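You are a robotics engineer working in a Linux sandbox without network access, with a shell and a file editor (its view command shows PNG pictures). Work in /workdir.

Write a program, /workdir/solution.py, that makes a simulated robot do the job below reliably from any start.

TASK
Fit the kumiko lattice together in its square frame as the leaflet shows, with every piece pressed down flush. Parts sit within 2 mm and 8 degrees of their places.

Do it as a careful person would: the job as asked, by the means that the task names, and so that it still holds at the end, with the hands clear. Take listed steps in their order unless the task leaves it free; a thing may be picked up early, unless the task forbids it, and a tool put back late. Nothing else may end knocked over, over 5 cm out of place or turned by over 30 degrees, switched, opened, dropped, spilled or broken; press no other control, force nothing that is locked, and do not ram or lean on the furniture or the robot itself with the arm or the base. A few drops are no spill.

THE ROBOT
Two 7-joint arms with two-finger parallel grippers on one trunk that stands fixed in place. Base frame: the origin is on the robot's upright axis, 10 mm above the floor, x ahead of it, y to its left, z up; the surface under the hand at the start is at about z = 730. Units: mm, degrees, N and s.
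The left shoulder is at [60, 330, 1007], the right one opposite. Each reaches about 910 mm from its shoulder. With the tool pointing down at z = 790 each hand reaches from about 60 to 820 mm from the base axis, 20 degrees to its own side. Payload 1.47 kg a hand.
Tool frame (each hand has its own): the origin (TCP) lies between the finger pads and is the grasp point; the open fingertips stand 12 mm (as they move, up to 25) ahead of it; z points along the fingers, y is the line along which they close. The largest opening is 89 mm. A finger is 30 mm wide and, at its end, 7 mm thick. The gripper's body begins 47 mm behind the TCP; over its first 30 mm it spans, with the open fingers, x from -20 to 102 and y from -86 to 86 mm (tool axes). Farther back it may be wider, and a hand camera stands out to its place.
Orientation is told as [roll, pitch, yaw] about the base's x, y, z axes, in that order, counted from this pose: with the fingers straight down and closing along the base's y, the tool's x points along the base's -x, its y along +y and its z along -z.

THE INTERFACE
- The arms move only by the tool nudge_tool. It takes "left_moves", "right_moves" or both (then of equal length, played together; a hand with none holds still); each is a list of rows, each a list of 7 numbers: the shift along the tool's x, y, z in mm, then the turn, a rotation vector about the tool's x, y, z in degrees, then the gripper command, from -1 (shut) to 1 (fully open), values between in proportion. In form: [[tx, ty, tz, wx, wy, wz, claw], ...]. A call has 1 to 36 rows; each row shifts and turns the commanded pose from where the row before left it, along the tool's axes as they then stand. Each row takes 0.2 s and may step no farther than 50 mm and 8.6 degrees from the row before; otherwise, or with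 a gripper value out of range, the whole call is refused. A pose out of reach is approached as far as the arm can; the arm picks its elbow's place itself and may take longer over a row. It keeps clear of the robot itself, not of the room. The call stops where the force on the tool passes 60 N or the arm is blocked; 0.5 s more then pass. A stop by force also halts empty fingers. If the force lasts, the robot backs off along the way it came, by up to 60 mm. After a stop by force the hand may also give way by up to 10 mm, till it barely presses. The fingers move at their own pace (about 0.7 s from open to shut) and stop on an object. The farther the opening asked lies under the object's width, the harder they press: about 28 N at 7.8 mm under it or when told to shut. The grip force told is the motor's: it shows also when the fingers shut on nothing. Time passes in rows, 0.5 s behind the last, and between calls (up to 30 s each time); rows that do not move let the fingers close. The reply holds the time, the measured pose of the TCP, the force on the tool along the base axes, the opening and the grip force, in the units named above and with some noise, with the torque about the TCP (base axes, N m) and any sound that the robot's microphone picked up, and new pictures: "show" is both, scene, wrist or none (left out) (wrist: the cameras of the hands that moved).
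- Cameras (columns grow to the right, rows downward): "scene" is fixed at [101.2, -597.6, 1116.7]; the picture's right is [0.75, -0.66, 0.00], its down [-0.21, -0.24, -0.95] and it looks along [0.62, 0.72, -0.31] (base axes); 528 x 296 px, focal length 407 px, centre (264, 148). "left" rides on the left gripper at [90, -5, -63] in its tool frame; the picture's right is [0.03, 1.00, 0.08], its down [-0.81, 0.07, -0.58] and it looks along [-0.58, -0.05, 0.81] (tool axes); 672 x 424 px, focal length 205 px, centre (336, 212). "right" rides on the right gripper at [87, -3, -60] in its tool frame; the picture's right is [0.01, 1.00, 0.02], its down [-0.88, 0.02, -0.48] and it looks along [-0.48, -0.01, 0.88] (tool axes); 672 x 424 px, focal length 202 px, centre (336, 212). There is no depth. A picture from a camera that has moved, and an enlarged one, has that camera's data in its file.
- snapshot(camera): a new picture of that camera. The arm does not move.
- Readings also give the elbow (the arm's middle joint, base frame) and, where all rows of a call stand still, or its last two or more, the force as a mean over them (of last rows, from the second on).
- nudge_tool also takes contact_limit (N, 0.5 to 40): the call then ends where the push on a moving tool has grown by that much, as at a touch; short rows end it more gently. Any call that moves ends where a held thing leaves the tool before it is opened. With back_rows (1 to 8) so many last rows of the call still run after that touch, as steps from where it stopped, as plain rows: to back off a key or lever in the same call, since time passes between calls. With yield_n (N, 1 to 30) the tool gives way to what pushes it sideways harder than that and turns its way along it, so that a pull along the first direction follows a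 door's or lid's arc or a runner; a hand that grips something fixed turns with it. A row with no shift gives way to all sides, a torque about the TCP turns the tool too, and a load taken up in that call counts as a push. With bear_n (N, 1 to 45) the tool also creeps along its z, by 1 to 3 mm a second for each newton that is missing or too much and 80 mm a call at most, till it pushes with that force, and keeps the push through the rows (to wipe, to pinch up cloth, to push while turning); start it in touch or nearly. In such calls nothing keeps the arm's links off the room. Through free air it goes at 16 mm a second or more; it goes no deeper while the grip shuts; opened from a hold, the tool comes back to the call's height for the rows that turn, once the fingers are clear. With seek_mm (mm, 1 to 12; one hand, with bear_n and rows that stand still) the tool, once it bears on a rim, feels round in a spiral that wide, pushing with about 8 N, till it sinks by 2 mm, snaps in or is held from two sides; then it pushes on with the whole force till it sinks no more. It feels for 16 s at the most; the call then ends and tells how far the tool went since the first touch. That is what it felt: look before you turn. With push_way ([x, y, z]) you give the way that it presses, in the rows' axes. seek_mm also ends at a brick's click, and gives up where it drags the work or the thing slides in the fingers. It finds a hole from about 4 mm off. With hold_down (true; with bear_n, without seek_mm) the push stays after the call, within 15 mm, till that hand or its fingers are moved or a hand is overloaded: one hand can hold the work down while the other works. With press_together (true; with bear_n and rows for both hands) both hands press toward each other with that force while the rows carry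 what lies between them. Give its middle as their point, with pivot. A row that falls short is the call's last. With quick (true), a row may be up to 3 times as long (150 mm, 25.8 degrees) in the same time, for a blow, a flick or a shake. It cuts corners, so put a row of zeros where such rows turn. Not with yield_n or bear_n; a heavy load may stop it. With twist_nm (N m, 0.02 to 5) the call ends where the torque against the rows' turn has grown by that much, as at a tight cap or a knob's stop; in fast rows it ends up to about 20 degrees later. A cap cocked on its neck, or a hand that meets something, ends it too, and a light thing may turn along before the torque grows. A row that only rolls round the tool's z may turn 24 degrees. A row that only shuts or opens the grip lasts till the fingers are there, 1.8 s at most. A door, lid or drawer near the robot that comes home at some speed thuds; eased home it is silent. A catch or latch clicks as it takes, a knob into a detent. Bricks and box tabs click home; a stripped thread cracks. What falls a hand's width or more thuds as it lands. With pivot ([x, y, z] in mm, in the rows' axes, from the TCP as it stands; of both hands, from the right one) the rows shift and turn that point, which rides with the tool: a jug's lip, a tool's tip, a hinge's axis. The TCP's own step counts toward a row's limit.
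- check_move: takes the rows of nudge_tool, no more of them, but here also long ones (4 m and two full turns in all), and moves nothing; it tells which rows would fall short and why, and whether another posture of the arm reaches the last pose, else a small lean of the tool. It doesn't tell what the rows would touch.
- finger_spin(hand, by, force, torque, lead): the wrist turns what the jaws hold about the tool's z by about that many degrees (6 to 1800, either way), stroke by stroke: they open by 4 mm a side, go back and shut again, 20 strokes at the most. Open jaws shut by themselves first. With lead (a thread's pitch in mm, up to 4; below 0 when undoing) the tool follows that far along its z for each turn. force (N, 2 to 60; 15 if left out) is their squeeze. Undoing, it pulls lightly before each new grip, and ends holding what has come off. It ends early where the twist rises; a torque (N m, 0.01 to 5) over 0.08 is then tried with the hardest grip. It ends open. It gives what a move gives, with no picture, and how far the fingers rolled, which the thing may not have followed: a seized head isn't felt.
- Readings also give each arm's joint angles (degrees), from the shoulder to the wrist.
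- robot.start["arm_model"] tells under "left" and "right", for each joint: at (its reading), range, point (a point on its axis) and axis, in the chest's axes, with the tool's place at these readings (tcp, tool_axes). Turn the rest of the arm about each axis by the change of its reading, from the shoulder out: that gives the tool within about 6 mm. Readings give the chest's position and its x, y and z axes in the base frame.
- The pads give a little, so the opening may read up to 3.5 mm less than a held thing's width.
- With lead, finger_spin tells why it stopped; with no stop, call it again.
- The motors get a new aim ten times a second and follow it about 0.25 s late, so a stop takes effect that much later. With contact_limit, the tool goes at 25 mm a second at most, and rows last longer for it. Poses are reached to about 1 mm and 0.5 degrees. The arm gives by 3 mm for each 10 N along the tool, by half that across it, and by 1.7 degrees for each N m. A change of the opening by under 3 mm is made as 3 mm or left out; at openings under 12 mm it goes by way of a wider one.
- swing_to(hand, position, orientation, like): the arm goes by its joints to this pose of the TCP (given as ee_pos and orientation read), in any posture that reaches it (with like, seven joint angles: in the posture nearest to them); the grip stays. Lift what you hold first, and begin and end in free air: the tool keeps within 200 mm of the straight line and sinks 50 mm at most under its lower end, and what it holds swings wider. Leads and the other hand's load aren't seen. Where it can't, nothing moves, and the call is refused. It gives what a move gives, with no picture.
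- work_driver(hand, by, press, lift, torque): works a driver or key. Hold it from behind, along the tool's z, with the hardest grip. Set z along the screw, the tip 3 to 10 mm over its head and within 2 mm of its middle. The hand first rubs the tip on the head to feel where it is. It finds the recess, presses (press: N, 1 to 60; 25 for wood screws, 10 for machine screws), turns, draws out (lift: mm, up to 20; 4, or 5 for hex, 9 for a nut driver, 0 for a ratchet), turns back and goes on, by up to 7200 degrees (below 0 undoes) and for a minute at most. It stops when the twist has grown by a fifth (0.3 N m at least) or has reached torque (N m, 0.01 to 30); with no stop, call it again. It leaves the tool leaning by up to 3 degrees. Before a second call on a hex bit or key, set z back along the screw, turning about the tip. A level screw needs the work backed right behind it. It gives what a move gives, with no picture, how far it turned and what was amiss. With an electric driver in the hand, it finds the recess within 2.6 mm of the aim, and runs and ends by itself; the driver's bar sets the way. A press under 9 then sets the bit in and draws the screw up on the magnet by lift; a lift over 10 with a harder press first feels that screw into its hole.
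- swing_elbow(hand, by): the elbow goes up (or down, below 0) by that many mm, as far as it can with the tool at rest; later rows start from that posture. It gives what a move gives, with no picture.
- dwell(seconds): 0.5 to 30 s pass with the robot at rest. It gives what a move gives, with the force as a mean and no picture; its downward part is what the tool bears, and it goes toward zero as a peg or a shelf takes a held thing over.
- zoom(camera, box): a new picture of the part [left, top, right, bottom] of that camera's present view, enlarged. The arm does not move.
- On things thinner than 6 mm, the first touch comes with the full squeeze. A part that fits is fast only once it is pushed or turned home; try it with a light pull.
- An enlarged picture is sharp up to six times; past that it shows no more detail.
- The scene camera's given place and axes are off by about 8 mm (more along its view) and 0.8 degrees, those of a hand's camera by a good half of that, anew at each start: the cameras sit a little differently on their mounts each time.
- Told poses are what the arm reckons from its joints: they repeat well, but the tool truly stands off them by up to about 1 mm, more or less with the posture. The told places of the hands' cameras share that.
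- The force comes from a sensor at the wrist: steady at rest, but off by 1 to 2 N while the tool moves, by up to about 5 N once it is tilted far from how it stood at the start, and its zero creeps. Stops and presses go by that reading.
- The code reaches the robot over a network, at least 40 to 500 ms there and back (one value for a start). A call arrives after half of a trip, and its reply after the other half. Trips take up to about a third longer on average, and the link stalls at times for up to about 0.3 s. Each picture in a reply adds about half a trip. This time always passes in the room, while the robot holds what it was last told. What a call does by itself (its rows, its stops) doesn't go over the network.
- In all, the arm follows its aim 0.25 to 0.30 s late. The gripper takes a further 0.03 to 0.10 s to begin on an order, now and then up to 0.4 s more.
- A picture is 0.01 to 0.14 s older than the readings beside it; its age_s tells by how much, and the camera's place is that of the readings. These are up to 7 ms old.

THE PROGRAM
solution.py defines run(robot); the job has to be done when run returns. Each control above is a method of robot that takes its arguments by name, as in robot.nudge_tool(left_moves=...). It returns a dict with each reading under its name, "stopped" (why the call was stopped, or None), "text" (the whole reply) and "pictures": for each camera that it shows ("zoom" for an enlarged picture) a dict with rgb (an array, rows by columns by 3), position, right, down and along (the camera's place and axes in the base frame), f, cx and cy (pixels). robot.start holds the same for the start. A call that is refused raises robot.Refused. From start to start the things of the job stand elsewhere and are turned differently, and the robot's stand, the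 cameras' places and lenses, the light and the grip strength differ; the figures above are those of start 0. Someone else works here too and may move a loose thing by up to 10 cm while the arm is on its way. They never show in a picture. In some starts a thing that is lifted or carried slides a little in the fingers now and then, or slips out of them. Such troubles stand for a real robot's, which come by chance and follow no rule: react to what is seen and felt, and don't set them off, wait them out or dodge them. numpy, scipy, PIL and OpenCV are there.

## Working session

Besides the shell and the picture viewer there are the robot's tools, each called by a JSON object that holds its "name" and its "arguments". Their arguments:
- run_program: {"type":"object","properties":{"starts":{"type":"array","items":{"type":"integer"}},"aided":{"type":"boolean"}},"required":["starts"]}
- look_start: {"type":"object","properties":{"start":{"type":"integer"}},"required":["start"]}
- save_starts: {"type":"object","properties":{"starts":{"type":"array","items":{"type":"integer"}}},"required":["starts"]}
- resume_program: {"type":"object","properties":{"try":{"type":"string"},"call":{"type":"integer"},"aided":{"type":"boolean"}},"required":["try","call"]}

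Start 0 reads:
clock: 0.0
left_ee_pos: [564.8, 283.5, 1008.0]
left_orientation: [0.0, 0.0, 0.1]
left_force: [0.0, 0.0, 0.0]
left_moment: [0.0, 0.0, 0.0]
left_opening: 88.8
left_gripper_force: 0.0
left_joint angles: [-64.1, 47.4, 97.3, 99.8, -47.0, 88.6, -141.9]
left_elbow: [198.9, 497.0, 1210.0]
right_ee_pos: [443.4, -132.5, 1058.9]
right_orientation: [0.0, 0.0, 0.0]
right_force: [0.0, 0.0, 0.0]
right_moment: [0.0, 0.0, 0.0]
right_opening: 88.8
right_gripper_force: 0.1
right_joint angles: [58.6, -10.7, -28.5, 111.8, -5.2, 77.7, -148.3]
right_elbow: [76.9, -351.1, 1303.1]
chest position: [0.1, 0.1, 1007.1]
chest axes: [[1.0, 0.0, 0.0], [0.0, 1.0, 0.0], [0.0, 0.0, 1.0]]
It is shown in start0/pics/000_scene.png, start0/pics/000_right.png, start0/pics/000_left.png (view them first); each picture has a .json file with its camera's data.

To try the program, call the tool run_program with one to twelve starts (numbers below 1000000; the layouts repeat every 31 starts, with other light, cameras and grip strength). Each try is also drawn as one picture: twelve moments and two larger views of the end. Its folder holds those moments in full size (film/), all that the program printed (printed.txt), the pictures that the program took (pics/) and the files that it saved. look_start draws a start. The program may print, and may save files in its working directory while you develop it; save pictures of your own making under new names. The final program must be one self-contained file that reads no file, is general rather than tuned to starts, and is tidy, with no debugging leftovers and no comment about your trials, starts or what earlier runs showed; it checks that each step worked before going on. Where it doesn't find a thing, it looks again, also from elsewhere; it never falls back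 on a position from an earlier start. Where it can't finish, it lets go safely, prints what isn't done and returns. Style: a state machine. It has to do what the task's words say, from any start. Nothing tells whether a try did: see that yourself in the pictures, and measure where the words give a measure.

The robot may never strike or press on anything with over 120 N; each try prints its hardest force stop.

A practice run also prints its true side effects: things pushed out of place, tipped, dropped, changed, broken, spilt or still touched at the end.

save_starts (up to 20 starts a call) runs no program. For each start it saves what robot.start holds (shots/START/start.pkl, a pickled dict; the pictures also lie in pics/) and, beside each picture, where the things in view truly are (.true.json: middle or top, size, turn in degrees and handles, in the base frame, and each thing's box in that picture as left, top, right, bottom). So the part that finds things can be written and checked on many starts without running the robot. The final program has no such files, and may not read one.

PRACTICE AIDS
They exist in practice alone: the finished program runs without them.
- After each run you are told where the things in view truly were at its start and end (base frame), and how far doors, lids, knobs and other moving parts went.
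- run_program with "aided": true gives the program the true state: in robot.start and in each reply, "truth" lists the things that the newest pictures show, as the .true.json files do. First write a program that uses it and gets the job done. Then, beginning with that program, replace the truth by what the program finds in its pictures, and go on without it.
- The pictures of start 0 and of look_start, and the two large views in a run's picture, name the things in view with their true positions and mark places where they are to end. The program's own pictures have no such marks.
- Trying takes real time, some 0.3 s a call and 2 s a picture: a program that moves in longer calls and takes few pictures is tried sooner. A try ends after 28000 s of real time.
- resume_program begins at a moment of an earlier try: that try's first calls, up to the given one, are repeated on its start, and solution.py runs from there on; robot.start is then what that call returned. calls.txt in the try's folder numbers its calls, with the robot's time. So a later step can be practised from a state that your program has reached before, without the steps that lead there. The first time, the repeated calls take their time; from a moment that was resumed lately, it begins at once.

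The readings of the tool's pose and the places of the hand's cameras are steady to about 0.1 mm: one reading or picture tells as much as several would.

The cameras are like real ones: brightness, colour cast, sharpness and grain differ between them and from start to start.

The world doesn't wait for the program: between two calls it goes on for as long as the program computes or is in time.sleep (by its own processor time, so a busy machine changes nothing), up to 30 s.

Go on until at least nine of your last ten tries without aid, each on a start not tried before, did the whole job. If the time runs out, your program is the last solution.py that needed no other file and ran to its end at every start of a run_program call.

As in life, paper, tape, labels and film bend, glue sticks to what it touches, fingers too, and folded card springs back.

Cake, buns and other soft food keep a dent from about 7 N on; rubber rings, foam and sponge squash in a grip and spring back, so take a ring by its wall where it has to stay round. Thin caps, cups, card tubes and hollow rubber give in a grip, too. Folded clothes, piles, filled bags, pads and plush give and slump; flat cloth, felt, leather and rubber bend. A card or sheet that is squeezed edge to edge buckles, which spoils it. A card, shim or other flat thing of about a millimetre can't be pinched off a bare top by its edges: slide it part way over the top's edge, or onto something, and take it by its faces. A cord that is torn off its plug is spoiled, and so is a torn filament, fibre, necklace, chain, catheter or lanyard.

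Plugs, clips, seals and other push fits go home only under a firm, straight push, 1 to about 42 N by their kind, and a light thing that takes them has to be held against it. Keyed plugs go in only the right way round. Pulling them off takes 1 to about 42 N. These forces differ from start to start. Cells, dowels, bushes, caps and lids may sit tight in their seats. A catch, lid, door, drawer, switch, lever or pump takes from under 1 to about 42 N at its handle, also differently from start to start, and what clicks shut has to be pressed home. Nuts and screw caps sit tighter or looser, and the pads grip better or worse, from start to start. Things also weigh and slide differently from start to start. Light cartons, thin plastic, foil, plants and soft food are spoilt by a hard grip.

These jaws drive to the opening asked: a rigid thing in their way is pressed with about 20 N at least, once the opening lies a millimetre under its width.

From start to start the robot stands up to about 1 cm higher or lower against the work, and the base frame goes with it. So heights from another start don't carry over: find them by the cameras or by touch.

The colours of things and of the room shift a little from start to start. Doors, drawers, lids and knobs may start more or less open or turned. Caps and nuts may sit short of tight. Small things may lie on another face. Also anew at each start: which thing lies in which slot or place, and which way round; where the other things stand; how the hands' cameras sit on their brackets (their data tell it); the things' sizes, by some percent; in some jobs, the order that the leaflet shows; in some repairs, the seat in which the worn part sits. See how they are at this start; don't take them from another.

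```bash
cd /workdir && ls -laR . | head -50 && for f in start0/pics/*.json; do echo $f; cat $f; echo; done; nproc; free -g; python3 -V
```

```text
.:
total 16
drwxr-xr-x  4 agent agent 4096 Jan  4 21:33 .
drwxr-xr-x 22 root  root  4096 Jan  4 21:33 ..
drwxr-xr-x  2 agent agent 4096 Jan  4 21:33 pics
drwxr-xr-x  3 agent agent 4096 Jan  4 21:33 start0

./pics:
total 8
drwxr-xr-x 2 agent agent 4096 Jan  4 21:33 .
drwxr-xr-x 4 agent agent 4096 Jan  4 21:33 ..

./start0:
total 12
drwxr-xr-x 3 agent agent 4096 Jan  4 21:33 .
drwxr-xr-x 4 agent agent 4096 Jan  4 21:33 ..
drwxr-xr-x 2 agent agent 4096 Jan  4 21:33 pics

./start0/pics:
total 1040
drwxr-xr-x 2 agent agent   4096 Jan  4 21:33 .
drwxr-xr-x 3 agent agent   4096 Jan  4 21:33 ..
-rw-r--r-- 1 agent agent    196 Jan  1  1970 000_left.json
-rw-r--r-- 1 agent agent 382479 Jan  1  1970 000_left.png
-rw-r--r-- 1 agent agent    199 Jan  1  1970 000_right.json
-rw-r--r-- 1 agent agent 424512 Jan  1  1970 000_right.png
-rw-r--r-- 1 agent agent    196 Jan  1  1970 000_scene.json
-rw-r--r-- 1 agent agent 232590 Jan  1  1970 000_scene.png
start0/pics/000_left.json
{"position": [475.2, 279.3, 1071.0], "right": [-0.0316, 0.9963, -0.08], "down": [0.8118, 0.0723, 0.5794], "along": [0.5831, -0.0466, -0.8111], "f": 204.9, "cx": 336.0, "cy": 212.0, "age_s": 0.044}
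start0/pics/000_right.json
{"position": [356.0, -134.9, 1118.1], "right": [-0.0126, 0.9998, -0.0188], "down": [0.8745, 0.0202, 0.4846], "along": [0.4849, -0.0103, -0.8745], "f": 202.0, "cx": 336.0, "cy": 212.0, "age_s": 0.021}
start0/pics/000_scene.json
{"position": [101.2, -597.6, 1116.7], "right": [0.7546, -0.6562, 0.0], "down": [-0.2059, -0.2368, -0.9495], "along": [0.623, 0.7165, -0.3137], "f": 406.6, "cx": 264.0, "cy": 148.0, "age_s": 0.029}
2
               total        used        free      shared  buff/cache   available
Mem:               3           0           3           0           0           3
Swap:              0           0           0
Python 3.13.15
```

View /workdir/start0/pics/000_scene.png

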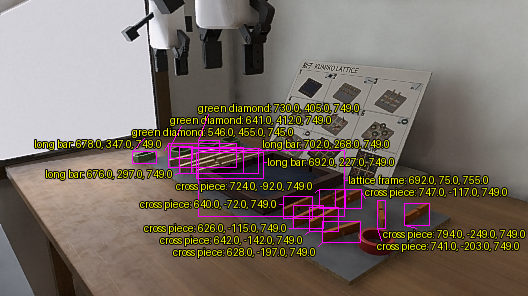

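View /workdir/start0/pics/000_right.png

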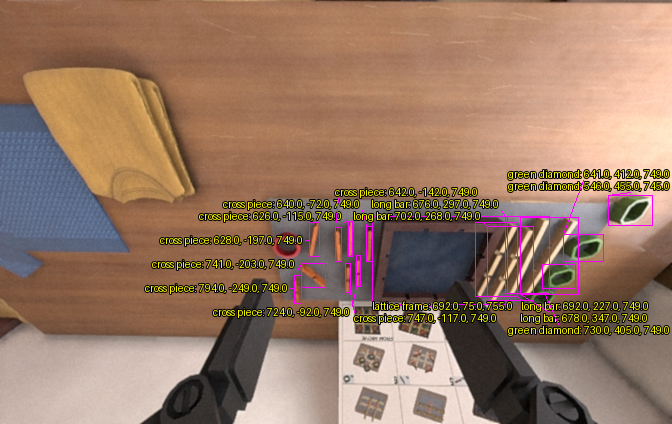

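View /workdir/start0/pics/000_left.png

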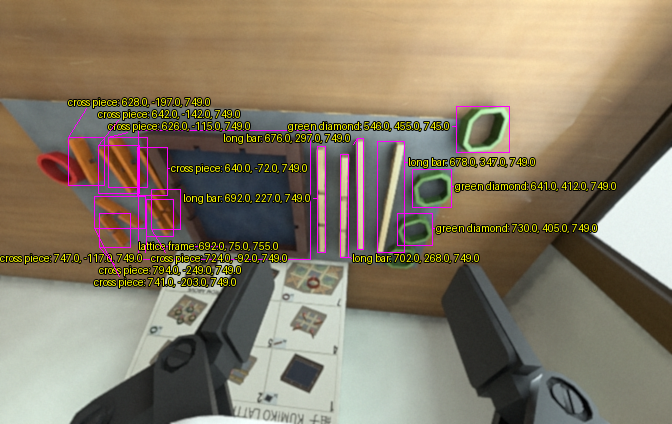

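{"name": "save_starts", "arguments": {"starts": [0,1,2,3,4,5,6,7,8,9,10,11]}}

```text
shots/0: start.pkl, pics/000_scene.true.json, pics/000_right.true.json, pics/000_left.true.json
shots/1: start.pkl, pics/000_scene.true.json, pics/000_right.true.json, pics/000_left.true.json
shots/2: start.pkl, pics/000_scene.true.json, pics/000_right.true.json, pics/000_left.true.json
shots/3: start.pkl, pics/000_scene.true.json, pics/000_right.true.json, pics/000_left.true.json
shots/4: start.pkl, pics/000_scene.true.json, pics/000_right.true.json, pics/000_left.true.json
shots/5: start.pkl, pics/000_scene.true.json, pics/000_right.true.json, pics/000_left.true.json
shots/6: start.pkl, pics/000_scene.true.json, pics/000_right.true.json, pics/000_left.true.json
shots/7: start.pkl, pics/000_scene.true.json, pics/000_right.true.json, pics/000_left.true.json
shots/8: start.pkl, pics/000_scene.true.json, pics/000_right.true.json, pics/000_left.true.json
shots/9: start.pkl, pics/000_scene.true.json, pics/000_right.true.json, pics/000_left.true.json
shots/10: start.pkl, pics/000_scene.true.json, pics/000_right.true.json, pics/000_left.true.json
shots/11: start.pkl, pics/000_scene.true.json, pics/000_right.true.json, pics/000_left.true.json
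```

{"name": "look_start", "arguments": {"start": 1}}

```text
clock: 0.0
left_ee_pos: [423.4, 187.1, 1070.9]
left_orientation: [0.0, 0.0, 0.1]
left_force: [0.0, 0.0, 0.0]
left_moment: [0.0, 0.0, 0.0]
left_opening: 88.8
left_gripper_force: 0.0
left_joint angles: [72.7, -24.4, -41.3, 116.9, -15.9, 82.3, -143.7]
left_elbow: [68.0, 420.9, 1290.0]
right_ee_pos: [500.7, -249.5, 1002.2]
right_orientation: [-0.1, 0.0, -0.1]
right_force: [0.0, 0.0, 0.0]
right_moment: [0.0, 0.0, 0.0]
right_opening: 88.8
right_gripper_force: 0.0
right_joint angles: [97.0, -29.0, -73.7, 115.5, -28.8, 75.3, -146.4]
right_elbow: [125.8, -452.0, 1269.8]
chest position: [-0.1, 0.1, 1006.9]
chest axes: [[1.0, 0.0003, 0.0], [-0.0003, 1.0, 0.0], [0.0, 0.0, 1.0]]
pictures: runs/002_start1/pics/000_scene.png, runs/002_start1/pics/000_right.png, runs/002_start1/pics/000_left.png
```

```bash
cd /workdir && cat shots/0/pics/000_scene.true.json; echo; cat shots/0/pics/000_left.true.json; python3 -c "
import pickle
d=pickle.load(open('shots/0/start.pkl','rb'))
for k,v in d.items():
    if k!='pictures': print(k,':',v)
print({k:list(v.keys()) for k,v in d['pictures'].items()})
"; pip list 2>/dev/null
```

```text
{"time_s": 0.0, "things": [{"name": "lattice frame", "centre": [692.0, 75.0, 755.0], "size": [246.0, 246.0, 31.0], "yaw": -90.0, "tilt": 0, "foot_top_z": [739.0, 770.0], "box": [198, 150, 344, 216]}, {"name": "long bar", "centre": [692.0, 227.0, 749.0], "size": [219.0, 10.0, 19.0], "yaw": 0.0, "tilt": 0, "foot_top_z": [739.0, 758.0], "box": [196, 152, 263, 178]}, {"name": "long bar", "centre": [702.0, 268.0, 749.0], "size": [219.0, 10.0, 19.0], "yaw": 1.0, "tilt": 0, "foot_top_z": [739.0, 758.0], "box": [191, 148, 258, 173]}, {"name": "long bar", "centre": [676.0, 297.0, 749.0], "size": [219.0, 10.0, 19.0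], "yaw": 6.0, "tilt": 180, "foot_top_z": [739.0, 758.0], "box": [179, 147, 243, 173]}, {"name": "long bar", "centre": [678.0, 347.0, 749.0], "size": [219.0, 10.0, 19.0], "yaw": 0.0, "tilt": 180, "foot_top_z": [739.0, 758.0], "box": [168, 143, 236, 167]}, {"name": "cross piece", "centre": [724.0, -92.0, 749.0], "size": [86.0, 7.0, 19.0], "yaw": 3.0, "tilt": 0, "foot_top_z": [739.0, 758.0], "box": [319, 189, 345, 208]}, {"name": "cross piece", "centre": [747.0, -117.0, 749.0], "size": [86.0, 7.0, 19.0], "yaw": 0.0, "tilt": 0, "foot_top_z": [739.0, 758.0], "box": [335, 189, 361, 208]}, {"name": "cross piece", "centre": [794.0, -249.0, 749.0], "size": [86.0, 7.0, 19.0], "yaw": -179.0, "tilt": 0, "foot_top_z": [739.0, 758.0], "box": [404, 203, 429, 225]}, {"name": "cross piece", "centre": [741.0, -203.0, 749.0], "size": [86.0, 7.0, 19.0], "yaw": 40.0, "tilt": 0, "foot_top_z": [739.0, 758.0], "box": [377, 200, 385, 228]}, {"name": "cross piece", "centre": [640.0, -72.0, 749.0], "size": [86.0, 7.0, 19.0], "yaw": 3.0, "tilt": 180, "foot_top_z": [739.0, 758.0], "box": [283, 196, 312, 218]}, {"name": "cross piece", "centre": [626.0, -115.0, 749.0], "size": [86.0, 7.0, 19.0], "yaw": 1.0, "tilt": 180, "foot_top_z": [739.0, 758.0], "box": [293, 205, 323, 228]}, {"name": "cross piece", "centre": [642.0, -142.0, 749.0], "size": [86.0, 7.0, 19.0], "yaw": 4.0, "tilt": 180, "foot_top_z": [739.0, 758.0], "box": [309, 207, 338, 231]}, {"name": "cross piece", "centre": [628.0, -197.0, 749.0], "size": [86.0, 7.0, 19.0], "yaw": 169.0, "tilt": 180, "foot_top_z": [739.0, 758.0], "box": [322, 221, 360, 242]}, {"name": "green diamond", "centre": [546.0, 455.0, 745.0], "size": [61.0, 61.0, 19.0], "yaw": 50.0, "tilt": 11, "foot_top_z": [728.0, 762.0], "box": [132, 151, 156, 163]}, {"name": "green diamond",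 "centre": [641.0, 412.0, 749.0], "size": [61.0, 61.0, 19.0], "yaw": -115.0, "tilt": 0, "foot_top_z": [739.0, 758.0], "box": [170, 146, 192, 158]}, {"name": "green diamond", "centre": [730.0, 405.0, 749.0], "size": [61.0, 61.0, 19.0], "yaw": -17.0, "tilt": 0, "foot_top_z": [739.0, 758.0], "box": [198, 140, 219, 152]}]}
{"time_s": 0.0, "things": [{"name": "lattice frame", "centre": [692.0, 75.0, 755.0], "size": [246.0, 246.0, 31.0], "yaw": -90.0, "tilt": 0, "foot_top_z": [739.0, 770.0], "box": [138, 130, 310, 259]}, {"name": "long bar", "centre": [692.0, 227.0, 749.0], "size": [219.0, 10.0, 19.0], "yaw": 0.0, "tilt": 0, "foot_top_z": [739.0, 758.0], "box": [317, 146, 325, 252]}, {"name": "long bar", "centre": [702.0, 268.0, 749.0], "size": [219.0, 10.0, 19.0], "yaw": 1.0, "tilt": 0, "foot_top_z": [739.0, 758.0], "box": [340, 154, 348, 257]}, {"name": "long bar", "centre": [676.0, 297.0, 749.0], "size": [219.0, 10.0, 19.0], "yaw": 6.0, "tilt": 180, "foot_top_z": [739.0, 758.0], "box": [357, 138, 363, 249]}, {"name": "long bar", "centre": [678.0, 347.0, 749.0], "size": [219.0, 10.0, 19.0], "yaw": 0.0, "tilt": 180, "foot_top_z": [739.0, 758.0], "box": [377, 141, 404, 252]}, {"name": "cross piece", "centre": [724.0, -92.0, 749.0], "size": [86.0, 7.0, 19.0], "yaw": 3.0, "tilt": 0, "foot_top_z": [739.0, 758.0], "box": [151, 189, 180, 229]}, {"name": "cross piece", "centre": [747.0, -117.0, 749.0], "size": [86.0, 7.0, 19.0], "yaw": 0.0, "tilt": 0, "foot_top_z": [739.0, 758.0], "box": [146, 199, 173, 236]}, {"name": "cross piece", "centre": [794.0, -249.0, 749.0], "size": [86.0, 7.0, 19.0], "yaw": -179.0, "tilt": 0, "foot_top_z": [739.0, 758.0], "box": [99, 213, 130, 247]}, {"name": "cross piece", "centre": [741.0, -203.0, 749.0], "size": [86.0, 7.0, 19.0], "yaw": 40.0, "tilt": 0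, "foot_top_z": [739.0, 758.0], "box": [94, 196, 145, 228]}, {"name": "cross piece", "centre": [640.0, -72.0, 749.0], "size": [86.0, 7.0, 19.0], "yaw": 3.0, "tilt": 180, "foot_top_z": [739.0, 758.0], "box": [137, 147, 167, 195]}, {"name": "cross piece", "centre": [626.0, -115.0, 749.0], "size": [86.0, 7.0, 19.0], "yaw": 1.0, "tilt": 180, "foot_top_z": [739.0, 758.0], "box": [108, 137, 147, 187]}, {"name": "cross piece", "centre": [642.0, -142.0, 749.0], "size": [86.0, 7.0, 19.0], "yaw": 4.0, "tilt": 180, "foot_top_z": [739.0, 758.0], "box": [98, 145, 139, 193]}, {"name": "cross piece", "centre": [628.0, -197.0, 749.0], "size": [86.0, 7.0, 19.0], "yaw": 169.0, "tilt": 180, "foot_top_z": [739.0, 758.0], "box": [68, 137, 104, 185]}, {"name": "green diamond", "centre": [546.0, 455.0, 745.0], "size": [61.0, 61.0, 19.0], "yaw": 50.0, "tilt": 11, "foot_top_z": [728.0, 762.0], "box": [456, 106, 509, 152]}, {"name": "green diamond", "centre": [641.0, 412.0, 749.0], "size": [61.0, 61.0, 19.0], "yaw": -115.0, "tilt": 0, "foot_top_z": [739.0, 758.0], "box": [412, 169, 451, 207]}, {"name": "green diamond", "centre": [730.0, 405.0, 749.0], "size": [61.0, 61.0, 19.0], "yaw": -17.0, "tilt": 0, "foot_top_z": [739.0, 758.0], "box": [397, 213, 432, 245]}]}stopped : None
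text : clock: 0.0
left_ee_pos: [564.8, 283.5, 1008.0]
left_orientation: [0.0, 0.0, 0.1]
left_force: [0.0, 0.0, 0.0]
left_moment: [0.0, 0.0, 0.0]
left_opening: 88.8
left_gripper_force: 0.0
left_joint angles: [-64.1, 47.4, 97.3, 99.8, -47.0, 88.6, -141.9]
left_elbow: [198.9, 497.0, 1210.0]
right_ee_pos: [443.4, -132.5, 1058.9]
right_orientation: [0.0, 0.0, 0.0]
right_force: [0.0, 0.0, 0.0]
right_moment: [0.0, 0.0, 0.0]
right_opening: 88.8
right_gripper_force: 0.1
right_joint angles: [58.6, -10.7, -28.5, 111.8, -5.2, 77.7, -148.3]
right_elbow: [76.9, -351.1, 1303.1]
chest position: [0.1, 0.1, 1007.1]
chest axes: [[1.0, 0.0, 0.0], [0.0, 1.0, 0.0], [0.0, 0.0, 1.0]]
clock : 0.0
left_ee_pos : [564.8, 283.5, 1008.0]
left_orientation : [0.0, 0.0, 0.1]
left_force : [0.0, 0.0, 0.0]
left_moment : [0.0, 0.0, 0.0]
left_opening : 88.8
left_gripper_force : 0.0
left_joint angles : [-64.1, 47.4, 97.3, 99.8, -47.0, 88.6, -141.9]
left_elbow : [198.9, 497.0, 1210.0]
right_ee_pos : [443.4, -132.5, 1058.9]
right_orientation : [0.0, 0.0, 0.0]
right_force : [0.0, 0.0, 0.0]
right_moment : [0.0, 0.0, 0.0]
right_opening : 88.8
right_gripper_force : 0.1
right_joint angles : [58.6, -10.7, -28.5, 111.8, -5.2, 77.7, -148.3]
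right_elbow : [76.9, -351.1, 1303.1]
chest position : [0.1, 0.1, 1007.1]
chest axes : [[1.0, 0.0, 0.0], [0.0, 1.0, 0.0], [0.0, 0.0, 1.0]]
arm_model : {'left': {'at': [-64.12, 47.4, 97.25, 99.85, -46.97, 88.61, -141.85], 'range': [[-175.0, 175.0], [-116.0, 118.0], [-175.0, 175.0], [-3.0, 181.0], [-175.0, 175.0], [-95.0, 178.0], [-175.0, 175.0]], 'point': [[60.0, 330.0, 0.0], [60.0, 330.0, 0.0], [154.1, 524.0, 198.3], [199.0, 497.3, 203.2], [504.7, 330.2, 247.8], [504.7, 330.2, 247.8], [564.6, 283.5, 150.8]], 'axis': [[0.0, 0.0, -1.0], [-0.8997, 0.4365, 0.0], [-0.3213, -0.6623, -0.6769], [0.4067, 0.549, -0.7302], [-0.7876, 0.6157, 0.0242], [0.6159, 0.7879, 0.0009], [-0.0005, -0.0007, 1.0]], 'slides': [False, False, False, False, False, False, False], 'tcp': [564.7, 283.6, 1.0], 'tool_axes': [[-1.0, -0.0023, -0.0005], [-0.0023, 1.0, 0.0007], [0.0005, 0.0007, -1.0]]}, 'right': {'at': [58.65, -10.75, -28.46, 111.85, -5.25, 77.7, -148.26], 'range': [[-175.0, 175.0], [-116.0, 118.0], [-175.0, 175.0], [-3.0, 181.0], [-175.0, 175.0], [-95.0, 178.0], [-175.0, 175.0]], 'point': [[60.0, -330.0, 0.0], [60.0, -330.0, 0.0], [31.6, -376.7, 287.9], [76.5, -351.0, 296.5], [378.8, -172.3, 298.8], [378.8, -172.3, 298.8], [443.5, -132.4, 201.7]], 'axis': [[0.0, 0.0, 1.0], [-0.854, 0.5203, 0.0], [-0.097, -0.1593, 0.9825], [-0.5073, 0.8572, 0.0889], [0.8309, 0.5138, -0.2135], [-0.5261, 0.8505, -0.0005], [-0.0001, -0.0006, -1.0]], 'slides': [False, False, False, False, False, False, False], 'tcp': [443.5, -132.5, 51.9], 'tool_axes': [[-1.0, 0.0001, 0.0001], [0.0001, 1.0, -0.0006], [-0.0001, -0.0006, -1.0]]}}
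{'scene': ['position', 'right', 'down', 'along', 'f', 'cx', 'cy', 'age_s', 'rgb'], 'right': ['position', 'right', 'down', 'along', 'f', 'cx', 'cy', 'age_s', 'rgb'], 'left': ['position', 'right', 'down', 'along', 'f', 'cx', 'cy', 'age_s', 'rgb']}
```

View /workdir/runs/002_start1/pics/000_scene.png

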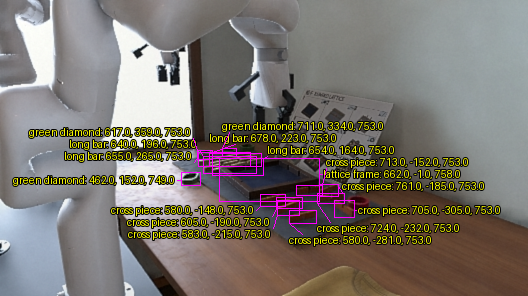

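View /workdir/shots/0/pics/000_left.png

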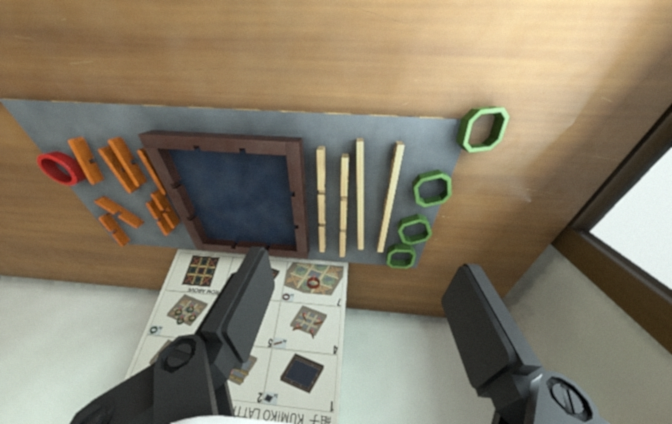

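```bash
cd /workdir && cat > solution.py <<'EOF'
import numpy as np
def run(robot):
    r=robot.zoom(camera="scene", box=[270,50,440,190])
    print(r['text']); print({k:(v if k!='rgb' else v.shape) for k,v in r['pictures']['zoom'].items()})
    r=robot.zoom(camera="scene", box=[280,55,370,125])
    r=robot.zoom(camera="scene", box=[345,60,435,130])
    r=robot.zoom(camera="scene", box=[260,100,350,170])
    r=robot.zoom(camera="scene", box=[320,115,410,185])
    r=robot.zoom(camera="left", box=[130,120,320,265])
    print(r['text']); print({k:(v if k!='rgb' else v.shape) for k,v in r['pictures']['zoom'].items()})
    r=robot.zoom(camera="left", box=[270,250,360,310])
    r=robot.zoom(camera="left", box=[160,240,250,300])
    r=robot.zoom(camera="right", box=[330,295,480,424])
    print(robot.start.get('truth'))
    print(r.get('truth'))
EOF
python3 - <<'EOF'
import json,glob
for s in range(12):
    seen={}
    for c in ['scene','left','right']:
        d=json.load(open(f'/workdir/shots/{s}/pics/000_{c}.true.json'))
        for t in d['things']:
            seen[(t['name'],tuple(t['centre']))]=t
    print('start',s)
    for k,t in seen.items(): print('  ',t['name'],t['centre'],t['size'],t['yaw'],t['tilt'],t['foot_top_z'])
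EOF
```

```text
start 0
   lattice frame [692.0, 75.0, 755.0] [246.0, 246.0, 31.0] -90.0 0 [739.0, 770.0]
   long bar [692.0, 227.0, 749.0] [219.0, 10.0, 19.0] 0.0 0 [739.0, 758.0]
   long bar [702.0, 268.0, 749.0] [219.0, 10.0, 19.0] 1.0 0 [739.0, 758.0]
   long bar [676.0, 297.0, 749.0] [219.0, 10.0, 19.0] 6.0 180 [739.0, 758.0]
   long bar [678.0, 347.0, 749.0] [219.0, 10.0, 19.0] 0.0 180 [739.0, 758.0]
   cross piece [724.0, -92.0, 749.0] [86.0, 7.0, 19.0] 3.0 0 [739.0, 758.0]
   cross piece [747.0, -117.0, 749.0] [86.0, 7.0, 19.0] 0.0 0 [739.0, 758.0]
   cross piece [794.0, -249.0, 749.0] [86.0, 7.0, 19.0] -179.0 0 [739.0, 758.0]
   cross piece [741.0, -203.0, 749.0] [86.0, 7.0, 19.0] 40.0 0 [739.0, 758.0]
   cross piece [640.0, -72.0, 749.0] [86.0, 7.0, 19.0] 3.0 180 [739.0, 758.0]
   cross piece [626.0, -115.0, 749.0] [86.0, 7.0, 19.0] 1.0 180 [739.0, 758.0]
   cross piece [642.0, -142.0, 749.0] [86.0, 7.0, 19.0] 4.0 180 [739.0, 758.0]
   cross piece [628.0, -197.0, 749.0] [86.0, 7.0, 19.0] 169.0 180 [739.0, 758.0]
   green diamond [546.0, 455.0, 745.0] [61.0, 61.0, 19.0] 50.0 11 [728.0, 762.0]
   green diamond [641.0, 412.0, 749.0] [61.0, 61.0, 19.0] -115.0 0 [739.0, 758.0]
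   green diamond [730.0, 405.0, 749.0] [61.0, 61.0, 19.0] -17.0 0 [739.0, 758.0]
start 1
   lattice frame [662.0, -1.0, 758.0] [240.0, 240.0, 30.0] -98.0 0 [743.0, 773.0]
   long bar [654.0, 164.0, 753.0] [214.0, 9.0, 19.0] 4.0 0 [743.0, 762.0]
   long bar [640.0, 196.0, 753.0] [214.0, 9.0, 19.0] 1.0 0 [743.0, 762.0]
   long bar [678.0, 223.0, 753.0] [214.0, 9.0, 19.0] 179.0 180 [743.0, 762.0]
   long bar [655.0, 265.0, 753.0] [214.0, 9.0, 19.0] 176.0 180 [743.0, 762.0]
   cross piece [713.0, -152.0, 753.0] [84.0, 7.0, 19.0] 162.0 0 [743.0, 762.0]
   cross piece [761.0, -185.0, 753.0] [84.0, 7.0, 19.0] -173.0 0 [743.0, 762.0]
   cross piece [724.0, -232.0, 753.0] [84.0, 7.0, 19.0] 161.0 0 [743.0, 762.0]
   cross piece [705.0, -305.0, 753.0] [84.0, 7.0, 19.0] 83.0 0 [743.0, 762.0]
   cross piece [580.0, -148.0, 753.0] [84.0, 7.0, 19.0] -4.0 180 [743.0, 762.0]
   cross piece [605.0, -190.0, 753.0] [84.0, 7.0, 19.0] -8.0 180 [743.0, 762.0]
   cross piece [583.0, -215.0, 753.0] [84.0, 7.0, 19.0] 5.0 180 [743.0, 762.0]
   cross piece [580.0, -281.0, 753.0] [84.0, 7.0, 19.0] -7.0 180 [743.0, 762.0]
   green diamond [462.0, 152.0, 749.0] [60.0, 60.0, 19.0] -88.0 10 [734.0, 763.0]
   green diamond [617.0, 359.0, 753.0] [60.0, 60.0, 19.0] -157.0 0 [743.0, 762.0]
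   green diamond [711.0, 334.0, 753.0] [60.0, 60.0, 19.0] 100.0 0 [743.0, 762.0]
start 2
   lattice frame [606.0, -27.0, 760.0] [214.0, 214.0, 27.0] -93.0 0 [747.0, 774.0]
   long bar [657.0, 126.0, 755.0] [191.0, 8.0, 17.0] 3.0 0 [747.0, 763.0]
   long bar [611.0, 165.0, 755.0] [191.0, 8.0, 17.0] -1.0 0 [747.0, 763.0]
   long bar [607.0, 201.0, 755.0] [191.0, 8.0, 17.0] 7.0 180 [747.0, 763.0]
   long bar [623.0, 241.0, 755.0] [191.0, 8.0, 17.0] 0.0 180 [747.0, 763.0]
   cross piece [654.0, -167.0, 755.0] [75.0, 7.0, 17.0] -166.0 0 [747.0, 763.0]
   cross piece [662.0, -207.0, 755.0] [75.0, 7.0, 17.0] -9.0 0 [747.0, 763.0]
   cross piece [746.0, -233.0, 755.0] [75.0, 7.0, 17.0] -128.0 0 [747.0, 763.0]
   cross piece [730.0, -312.0, 755.0] [75.0, 7.0, 17.0] -113.0 0 [747.0, 763.0]
   cross piece [558.0, -165.0, 755.0] [75.0, 7.0, 17.0] -151.0 180 [747.0, 763.0]
   cross piece [564.0, -201.0, 755.0] [75.0, 7.0, 17.0] 0.0 180 [747.0, 763.0]
   cross piece [542.0, -249.0, 755.0] [75.0, 7.0, 17.0] -132.0 180 [747.0, 763.0]
   cross piece [551.0, -293.0, 755.0] [75.0, 7.0, 17.0] -128.0 180 [747.0, 763.0]
   green diamond [467.0, 252.0, 755.0] [53.0, 53.0, 17.0] 58.0 0 [747.0, 763.0]
   green diamond [571.0, 295.0, 755.0] [53.0, 53.0, 17.0] -144.0 0 [747.0, 763.0]
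   green diamond [681.0, 290.0, 755.0] [53.0, 53.0, 17.0] 122.0 0 [747.0, 763.0]
start 3
   lattice frame [641.0, -27.0, 770.0] [214.0, 214.0, 27.0] -90.0 0 [757.0, 784.0]
   long bar [697.0, 122.0, 765.0] [191.0, 8.0, 17.0] 9.0 0 [757.0, 774.0]
   long bar [686.0, 179.0, 765.0] [191.0, 8.0, 17.0] 4.0 0 [757.0, 774.0]
   long bar [666.0, 193.0, 765.0] [191.0, 8.0, 17.0] -171.0 180 [757.0, 774.0]
   long bar [673.0, 254.0, 765.0] [191.0, 8.0, 17.0] -172.0 180 [757.0, 774.0]
   cross piece [756.0, -162.0, 765.0] [75.0, 7.0, 17.0] 16.0 0 [757.0, 774.0]
   cross piece [772.0, -208.0, 765.0] [75.0, 7.0, 17.0] 60.0 0 [757.0, 774.0]
   cross piece [842.0, -371.0, 764.0] [75.0, 7.0, 17.0] -71.0 12 [748.0, 780.0]
   cross piece [752.0, -397.0, 757.0] [75.0, 7.0, 17.0] -171.0 0 [748.0, 765.0]
   cross piece [646.0, -175.0, 765.0] [75.0, 7.0, 17.0] -164.0 180 [757.0, 774.0]
   cross piece [665.0, -206.0, 765.0] [75.0, 7.0, 17.0] -166.0 180 [757.0, 774.0]
   cross piece [641.0, -261.0, 765.0] [75.0, 7.0, 17.0] -158.0 180 [757.0, 774.0]
   cross piece [641.0, -291.0, 765.0] [75.0, 7.0, 17.0] -169.0 180 [757.0, 774.0]
   green diamond [425.0, 308.0, 757.0] [53.0, 53.0, 17.0] 166.0 0 [748.0, 765.0]
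   green diamond [607.0, 319.0, 765.0] [53.0, 53.0, 17.0] -15.0 0 [757.0, 774.0]
   green diamond [738.0, -323.0, 765.0] [53.0, 53.0, 17.0] -149.0 0 [757.0, 774.0]
start 4
   lattice frame [644.0, -77.0, 768.0] [243.0, 243.0, 31.0] -91.0 0 [753.0, 784.0]
   long bar [650.0, 67.0, 762.0] [217.0, 10.0, 19.0] 2.0 0 [753.0, 772.0]
   long bar [634.0, 125.0, 762.0] [217.0, 10.0, 19.0] -1.0 0 [753.0, 772.0]
   long bar [648.0, 156.0, 762.0] [217.0, 10.0, 19.0] -177.0 180 [753.0, 772.0]
   long bar [662.0, 183.0, 762.0] [217.0, 10.0, 19.0] -177.0 180 [753.0, 772.0]
   cross piece [695.0, -249.0, 762.0] [85.0, 7.0, 19.0] -18.0 0 [753.0, 772.0]
   cross piece [690.0, -279.0, 762.0] [85.0, 7.0, 19.0] -15.0 0 [753.0, 772.0]
   cross piece [742.0, -399.0, 762.0] [85.0, 7.0, 19.0] 99.0 0 [753.0, 772.0]
   cross piece [684.0, -344.0, 762.0] [85.0, 7.0, 19.0] -124.0 0 [753.0, 772.0]
   cross piece [571.0, -233.0, 762.0] [85.0, 7.0, 19.0] 163.0 180 [753.0, 772.0]
   cross piece [557.0, -255.0, 762.0] [85.0, 7.0, 19.0] 163.0 180 [753.0, 772.0]
   cross piece [592.0, -307.0, 762.0] [85.0, 7.0, 19.0] 174.0 180 [753.0, 772.0]
   cross piece [572.0, -334.0, 762.0] [85.0, 7.0, 19.0] 171.0 180 [753.0, 772.0]
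   green diamond [431.0, 222.0, 754.0] [60.0, 60.0, 19.0] -89.0 0 [744.0, 763.0]
   green diamond [589.0, 240.0, 762.0] [60.0, 60.0, 19.0] 57.0 0 [753.0, 772.0]
   green diamond [673.0, 220.0, 762.0] [60.0, 60.0, 19.0] -97.0 0 [753.0, 772.0]
start 5
   lattice frame [670.0, -8.0, 758.0] [222.0, 222.0, 28.0] -89.0 0 [744.0, 772.0]
   long bar [670.0, 134.0, 752.0] [197.0, 9.0, 17.0] -1.0 0 [744.0, 761.0]
   long bar [677.0, 174.0, 752.0] [197.0, 9.0, 17.0] 3.0 0 [744.0, 761.0]
   long bar [719.0, 197.0, 752.0] [197.0, 9.0, 17.0] -175.0 180 [744.0, 761.0]
   long bar [690.0, 255.0, 752.0] [197.0, 9.0, 17.0] -179.0 180 [744.0, 761.0]
   cross piece [720.0, -166.0, 752.0] [77.0, 7.0, 17.0] -11.0 0 [744.0, 761.0]
   cross piece [717.0, -247.0, 752.0] [77.0, 7.0, 17.0] -2.0 0 [744.0, 761.0]
   cross piece [772.0, -276.0, 752.0] [77.0, 7.0, 17.0] -178.0 0 [744.0, 761.0]
   cross piece [799.0, -301.0, 752.0] [77.0, 7.0, 17.0] 176.0 0 [744.0, 761.0]
   cross piece [609.0, -161.0, 752.0] [77.0, 7.0, 17.0] 171.0 180 [744.0, 761.0]
   cross piece [599.0, -201.0, 752.0] [77.0, 7.0, 17.0] 158.0 180 [744.0, 761.0]
   cross piece [621.0, -242.0, 752.0] [77.0, 7.0, 17.0] 170.0 180 [744.0, 761.0]
   cross piece [587.0, -283.0, 752.0] [77.0, 7.0, 17.0] -179.0 180 [744.0, 761.0]
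   green diamond [546.0, 309.0, 751.0] [55.0, 55.0, 17.0] 170.0 15 [735.0, 766.0]
   green diamond [663.0, -393.0, 752.0] [55.0, 55.0, 17.0] -157.0 0 [744.0, 761.0]
   green diamond [755.0, 319.0, 752.0] [55.0, 55.0, 17.0] -59.0 0 [744.0, 761.0]
start 6
   lattice frame [661.0, -1.0, 771.0] [244.0, 244.0, 31.0] -91.0 0 [756.0, 786.0]
   long bar [686.0, 144.0, 765.0] [217.0, 10.0, 19.0] -1.0 0 [756.0, 775.0]
   long bar [605.0, 197.0, 765.0] [217.0, 10.0, 19.0] 6.0 0 [756.0, 775.0]
   long bar [680.0, 216.0, 765.0] [217.0, 10.0, 19.0] -175.0 180 [756.0, 775.0]
   long bar [702.0, 262.0, 765.0] [217.0, 10.0, 19.0] -173.0 180 [756.0, 775.0]
   cross piece [734.0, -167.0, 765.0] [85.0, 7.0, 19.0] -19.0 0 [756.0, 775.0]
   cross piece [732.0, -213.0, 765.0] [85.0, 7.0, 19.0] 13.0 0 [756.0, 775.0]
   cross piece [739.0, -260.0, 765.0] [85.0, 7.0, 19.0] -145.0 0 [756.0, 775.0]
   cross piece [764.0, -315.0, 765.0] [85.0, 7.0, 19.0] 17.0 0 [756.0, 775.0]
   cross piece [638.0, -150.0, 765.0] [85.0, 7.0, 19.0] 170.0 180 [756.0, 775.0]
   cross piece [630.0, -198.0, 765.0] [85.0, 7.0, 19.0] 177.0 180 [756.0, 775.0]
   cross piece [630.0, -252.0, 765.0] [85.0, 7.0, 19.0] 169.0 180 [756.0, 775.0]
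   cross piece [611.0, -293.0, 765.0] [85.0, 7.0, 19.0] 162.0 180 [756.0, 775.0]
   green diamond [506.0, 30.0, 763.0] [61.0, 61.0, 19.0] 83.0 11 [747.0, 779.0]
   green diamond [612.0, 319.0, 765.0] [61.0, 61.0, 19.0] 146.0 0 [756.0, 775.0]
   green diamond [745.0, 307.0, 765.0] [61.0, 61.0, 19.0] -174.0 0 [756.0, 775.0]
start 7
   lattice frame [683.0, 106.0, 760.0] [247.0, 247.0, 31.0] -82.0 0 [745.0, 776.0]
   long bar [655.0, 246.0, 754.0] [220.0, 10.0, 19.0] 8.0 0 [745.0, 764.0]
   long bar [668.0, 295.0, 754.0] [220.0, 10.0, 19.0] 7.0 0 [745.0, 764.0]
   long bar [661.0, 322.0, 754.0] [220.0, 10.0, 19.0] 4.0 180 [745.0, 764.0]
   long bar [644.0, 353.0, 754.0] [220.0, 10.0, 19.0] 6.0 180 [745.0, 764.0]
   cross piece [759.0, -34.0, 754.0] [86.0, 8.0, 19.0] 18.0 0 [745.0, 764.0]
   cross piece [744.0, -85.0, 754.0] [86.0, 8.0, 19.0] 22.0 0 [745.0, 764.0]
   cross piece [743.0, -117.0, 754.0] [86.0, 8.0, 19.0] 32.0 0 [745.0, 764.0]
   cross piece [767.0, -185.0, 754.0] [86.0, 8.0, 19.0] 31.0 0 [745.0, 764.0]
   cross piece [607.0, -54.0, 754.0] [86.0, 8.0, 19.0] -177.0 180 [745.0, 764.0]
   cross piece [645.0, -89.0, 754.0] [86.0, 8.0, 19.0] -3.0 180 [745.0, 764.0]
   cross piece [630.0, -132.0, 754.0] [86.0, 8.0, 19.0] 9.0 180 [745.0, 764.0]
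   cross piece [653.0, -159.0, 754.0] [86.0, 8.0, 19.0] -165.0 180 [745.0, 764.0]
   green diamond [492.0, 151.0, 752.0] [61.0, 61.0, 19.0] 78.0 12 [735.0, 769.0]
   green diamond [659.0, -212.0, 754.0] [61.0, 61.0, 19.0] 12.0 0 [745.0, 764.0]
   green diamond [678.0, 421.0, 754.0] [61.0, 61.0, 19.0] -81.0 0 [745.0, 764.0]
start 8
   lattice frame [675.0, -13.0, 756.0] [213.0, 213.0, 27.0] -98.0 0 [743.0, 769.0]
   long bar [667.0, 131.0, 751.0] [189.0, 8.0, 17.0] 171.0 0 [743.0, 759.0]
   long bar [675.0, 172.0, 751.0] [189.0, 8.0, 17.0] -1.0 0 [743.0, 759.0]
   long bar [681.0, 206.0, 751.0] [189.0, 8.0, 17.0] 0.0 180 [743.0, 759.0]
   long bar [645.0, 254.0, 751.0] [189.0, 8.0, 17.0] 170.0 180 [743.0, 759.0]
   cross piece [700.0, -179.0, 751.0] [74.0, 6.0, 17.0] 141.0 0 [743.0, 759.0]
   cross piece [724.0, -238.0, 751.0] [74.0, 6.0, 17.0] -19.0 0 [743.0, 759.0]
   cross piece [750.0, -345.0, 751.0] [74.0, 6.0, 17.0] -63.0 0 [743.0, 759.0]
   cross piece [598.0, -342.0, 751.0] [74.0, 6.0, 17.0] 42.0 0 [743.0, 759.0]
   cross piece [610.0, -153.0, 751.0] [74.0, 6.0, 17.0] 169.0 180 [743.0, 759.0]
   cross piece [591.0, -227.0, 751.0] [74.0, 6.0, 17.0] 168.0 180 [743.0, 759.0]
   cross piece [582.0, -249.0, 751.0] [74.0, 6.0, 17.0] -7.0 180 [743.0, 759.0]
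   cross piece [610.0, -304.0, 751.0] [74.0, 6.0, 17.0] -152.0 180 [743.0, 759.0]
   green diamond [517.0, 343.0, 751.0] [53.0, 53.0, 17.0] -114.0 0 [743.0, 759.0]
   green diamond [612.0, 317.0, 751.0] [53.0, 53.0, 17.0] 142.0 0 [743.0, 759.0]
   green diamond [690.0, 316.0, 751.0] [53.0, 53.0, 17.0] -46.0 0 [743.0, 759.0]
start 9
   lattice frame [682.0, -31.0, 766.0] [238.0, 238.0, 30.0] -88.0 0 [751.0, 781.0]
   long bar [679.0, 113.0, 760.0] [213.0, 9.0, 19.0] 5.0 0 [751.0, 770.0]
   long bar [665.0, 158.0, 760.0] [213.0, 9.0, 19.0] 1.0 0 [751.0, 770.0]
   long bar [684.0, 190.0, 760.0] [213.0, 9.0, 19.0] -169.0 180 [751.0, 770.0]
   long bar [652.0, 225.0, 760.0] [213.0, 9.0, 19.0] -169.0 180 [751.0, 770.0]
   cross piece [733.0, -172.0, 760.0] [83.0, 7.0, 19.0] -177.0 0 [751.0, 770.0]
   cross piece [729.0, -241.0, 760.0] [83.0, 7.0, 19.0] 60.0 0 [751.0, 770.0]
   cross piece [648.0, -381.0, 760.0] [83.0, 7.0, 19.0] 5.0 0 [751.0, 770.0]
   cross piece [806.0, -308.0, 760.0] [83.0, 7.0, 19.0] -39.0 0 [751.0, 770.0]
   cross piece [623.0, -172.0, 760.0] [83.0, 7.0, 19.0] -174.0 180 [751.0, 770.0]
   cross piece [627.0, -230.0, 760.0] [83.0, 7.0, 19.0] -177.0 180 [751.0, 770.0]
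   cross piece [640.0, -260.0, 760.0] [83.0, 7.0, 19.0] -176.0 180 [751.0, 770.0]
   cross piece [634.0, -288.0, 760.0] [83.0, 7.0, 19.0] -179.0 180 [751.0, 770.0]
   green diamond [464.0, 59.0, 752.0] [59.0, 59.0, 19.0] 33.0 0 [742.0, 761.0]
   green diamond [773.0, -358.0, 760.0] [59.0, 59.0, 19.0] 69.0 0 [751.0, 770.0]
   green diamond [714.0, 278.0, 760.0] [59.0, 59.0, 19.0] -7.0 0 [751.0, 770.0]
start 10
   lattice frame [715.0, -76.0, 754.0] [246.0, 246.0, 31.0] -97.0 0 [739.0, 770.0]
   long bar [741.0, 73.0, 748.0] [219.0, 10.0, 19.0] -7.0 0 [739.0, 758.0]
   long bar [750.0, 123.0, 748.0] [219.0, 10.0, 19.0] -5.0 0 [739.0, 758.0]
   long bar [757.0, 139.0, 748.0] [219.0, 10.0, 19.0] 172.0 180 [739.0, 758.0]
   long bar [746.0, 204.0, 748.0] [219.0, 10.0, 19.0] 179.0 180 [739.0, 758.0]
   cross piece [759.0, -240.0, 748.0] [86.0, 7.0, 19.0] -14.0 0 [739.0, 758.0]
   cross piece [735.0, -282.0, 748.0] [86.0, 7.0, 19.0] -9.0 0 [739.0, 758.0]
   cross piece [718.0, -304.0, 748.0] [86.0, 7.0, 19.0] -15.0 0 [739.0, 758.0]
   cross piece [749.0, -397.0, 748.0] [86.0, 7.0, 19.0] -33.0 0 [739.0, 758.0]
   cross piece [658.0, -204.0, 748.0] [86.0, 7.0, 19.0] 179.0 180 [739.0, 758.0]
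   cross piece [624.0, -271.0, 748.0] [86.0, 7.0, 19.0] 165.0 180 [739.0, 758.0]
   cross piece [606.0, -291.0, 748.0] [86.0, 7.0, 19.0] 162.0 180 [739.0, 758.0]
   cross piece [617.0, -359.0, 748.0] [86.0, 7.0, 19.0] -173.0 180 [739.0, 758.0]
   green diamond [447.0, -16.0, 740.0] [61.0, 61.0, 19.0] -162.0 0 [730.0, 749.0]
   green diamond [713.0, 307.0, 745.0] [61.0, 61.0, 19.0] -145.0 12 [727.0, 764.0]
   green diamond [774.0, 253.0, 748.0] [61.0, 61.0, 19.0] -37.0 0 [739.0, 758.0]
start 11
   lattice frame [701.0, 70.0, 753.0] [227.0, 227.0, 29.0] -91.0 0 [739.0, 768.0]
   long bar [682.0, 216.0, 748.0] [202.0, 9.0, 18.0] 5.0 0 [739.0, 757.0]
   long bar [710.0, 280.0, 748.0] [202.0, 9.0, 18.0] -3.0 0 [739.0, 757.0]
   long bar [707.0, 305.0, 748.0] [202.0, 9.0, 18.0] -1.0 180 [739.0, 757.0]
   long bar [691.0, 359.0, 748.0] [202.0, 9.0, 18.0] -7.0 180 [739.0, 757.0]
   cross piece [737.0, -69.0, 748.0] [79.0, 7.0, 18.0] -11.0 0 [739.0, 757.0]
   cross piece [746.0, -125.0, 748.0] [79.0, 7.0, 18.0] -12.0 0 [739.0, 757.0]
   cross piece [602.0, -262.0, 748.0] [79.0, 7.0, 18.0] 19.0 0 [739.0, 757.0]
   cross piece [720.0, -202.0, 748.0] [79.0, 7.0, 18.0] 26.0 0 [739.0, 757.0]
   cross piece [634.0, -93.0, 748.0] [79.0, 7.0, 18.0] 12.0 180 [739.0, 757.0]
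   cross piece [636.0, -124.0, 748.0] [79.0, 7.0, 18.0] -159.0 180 [739.0, 757.0]
   cross piece [635.0, -163.0, 748.0] [79.0, 7.0, 18.0] -146.0 180 [739.0, 757.0]
   cross piece [618.0, -207.0, 748.0] [79.0, 7.0, 18.0] -133.0 180 [739.0, 757.0]
   green diamond [552.0, 312.0, 748.0] [56.0, 56.0, 18.0] -75.0 0 [739.0, 757.0]
   green diamond [656.0, 416.0, 748.0] [56.0, 56.0, 18.0] -146.0 0 [739.0, 757.0]
   green diamond [755.0, 411.0, 748.0] [56.0, 56.0, 18.0] -108.0 0 [739.0, 757.0]
```

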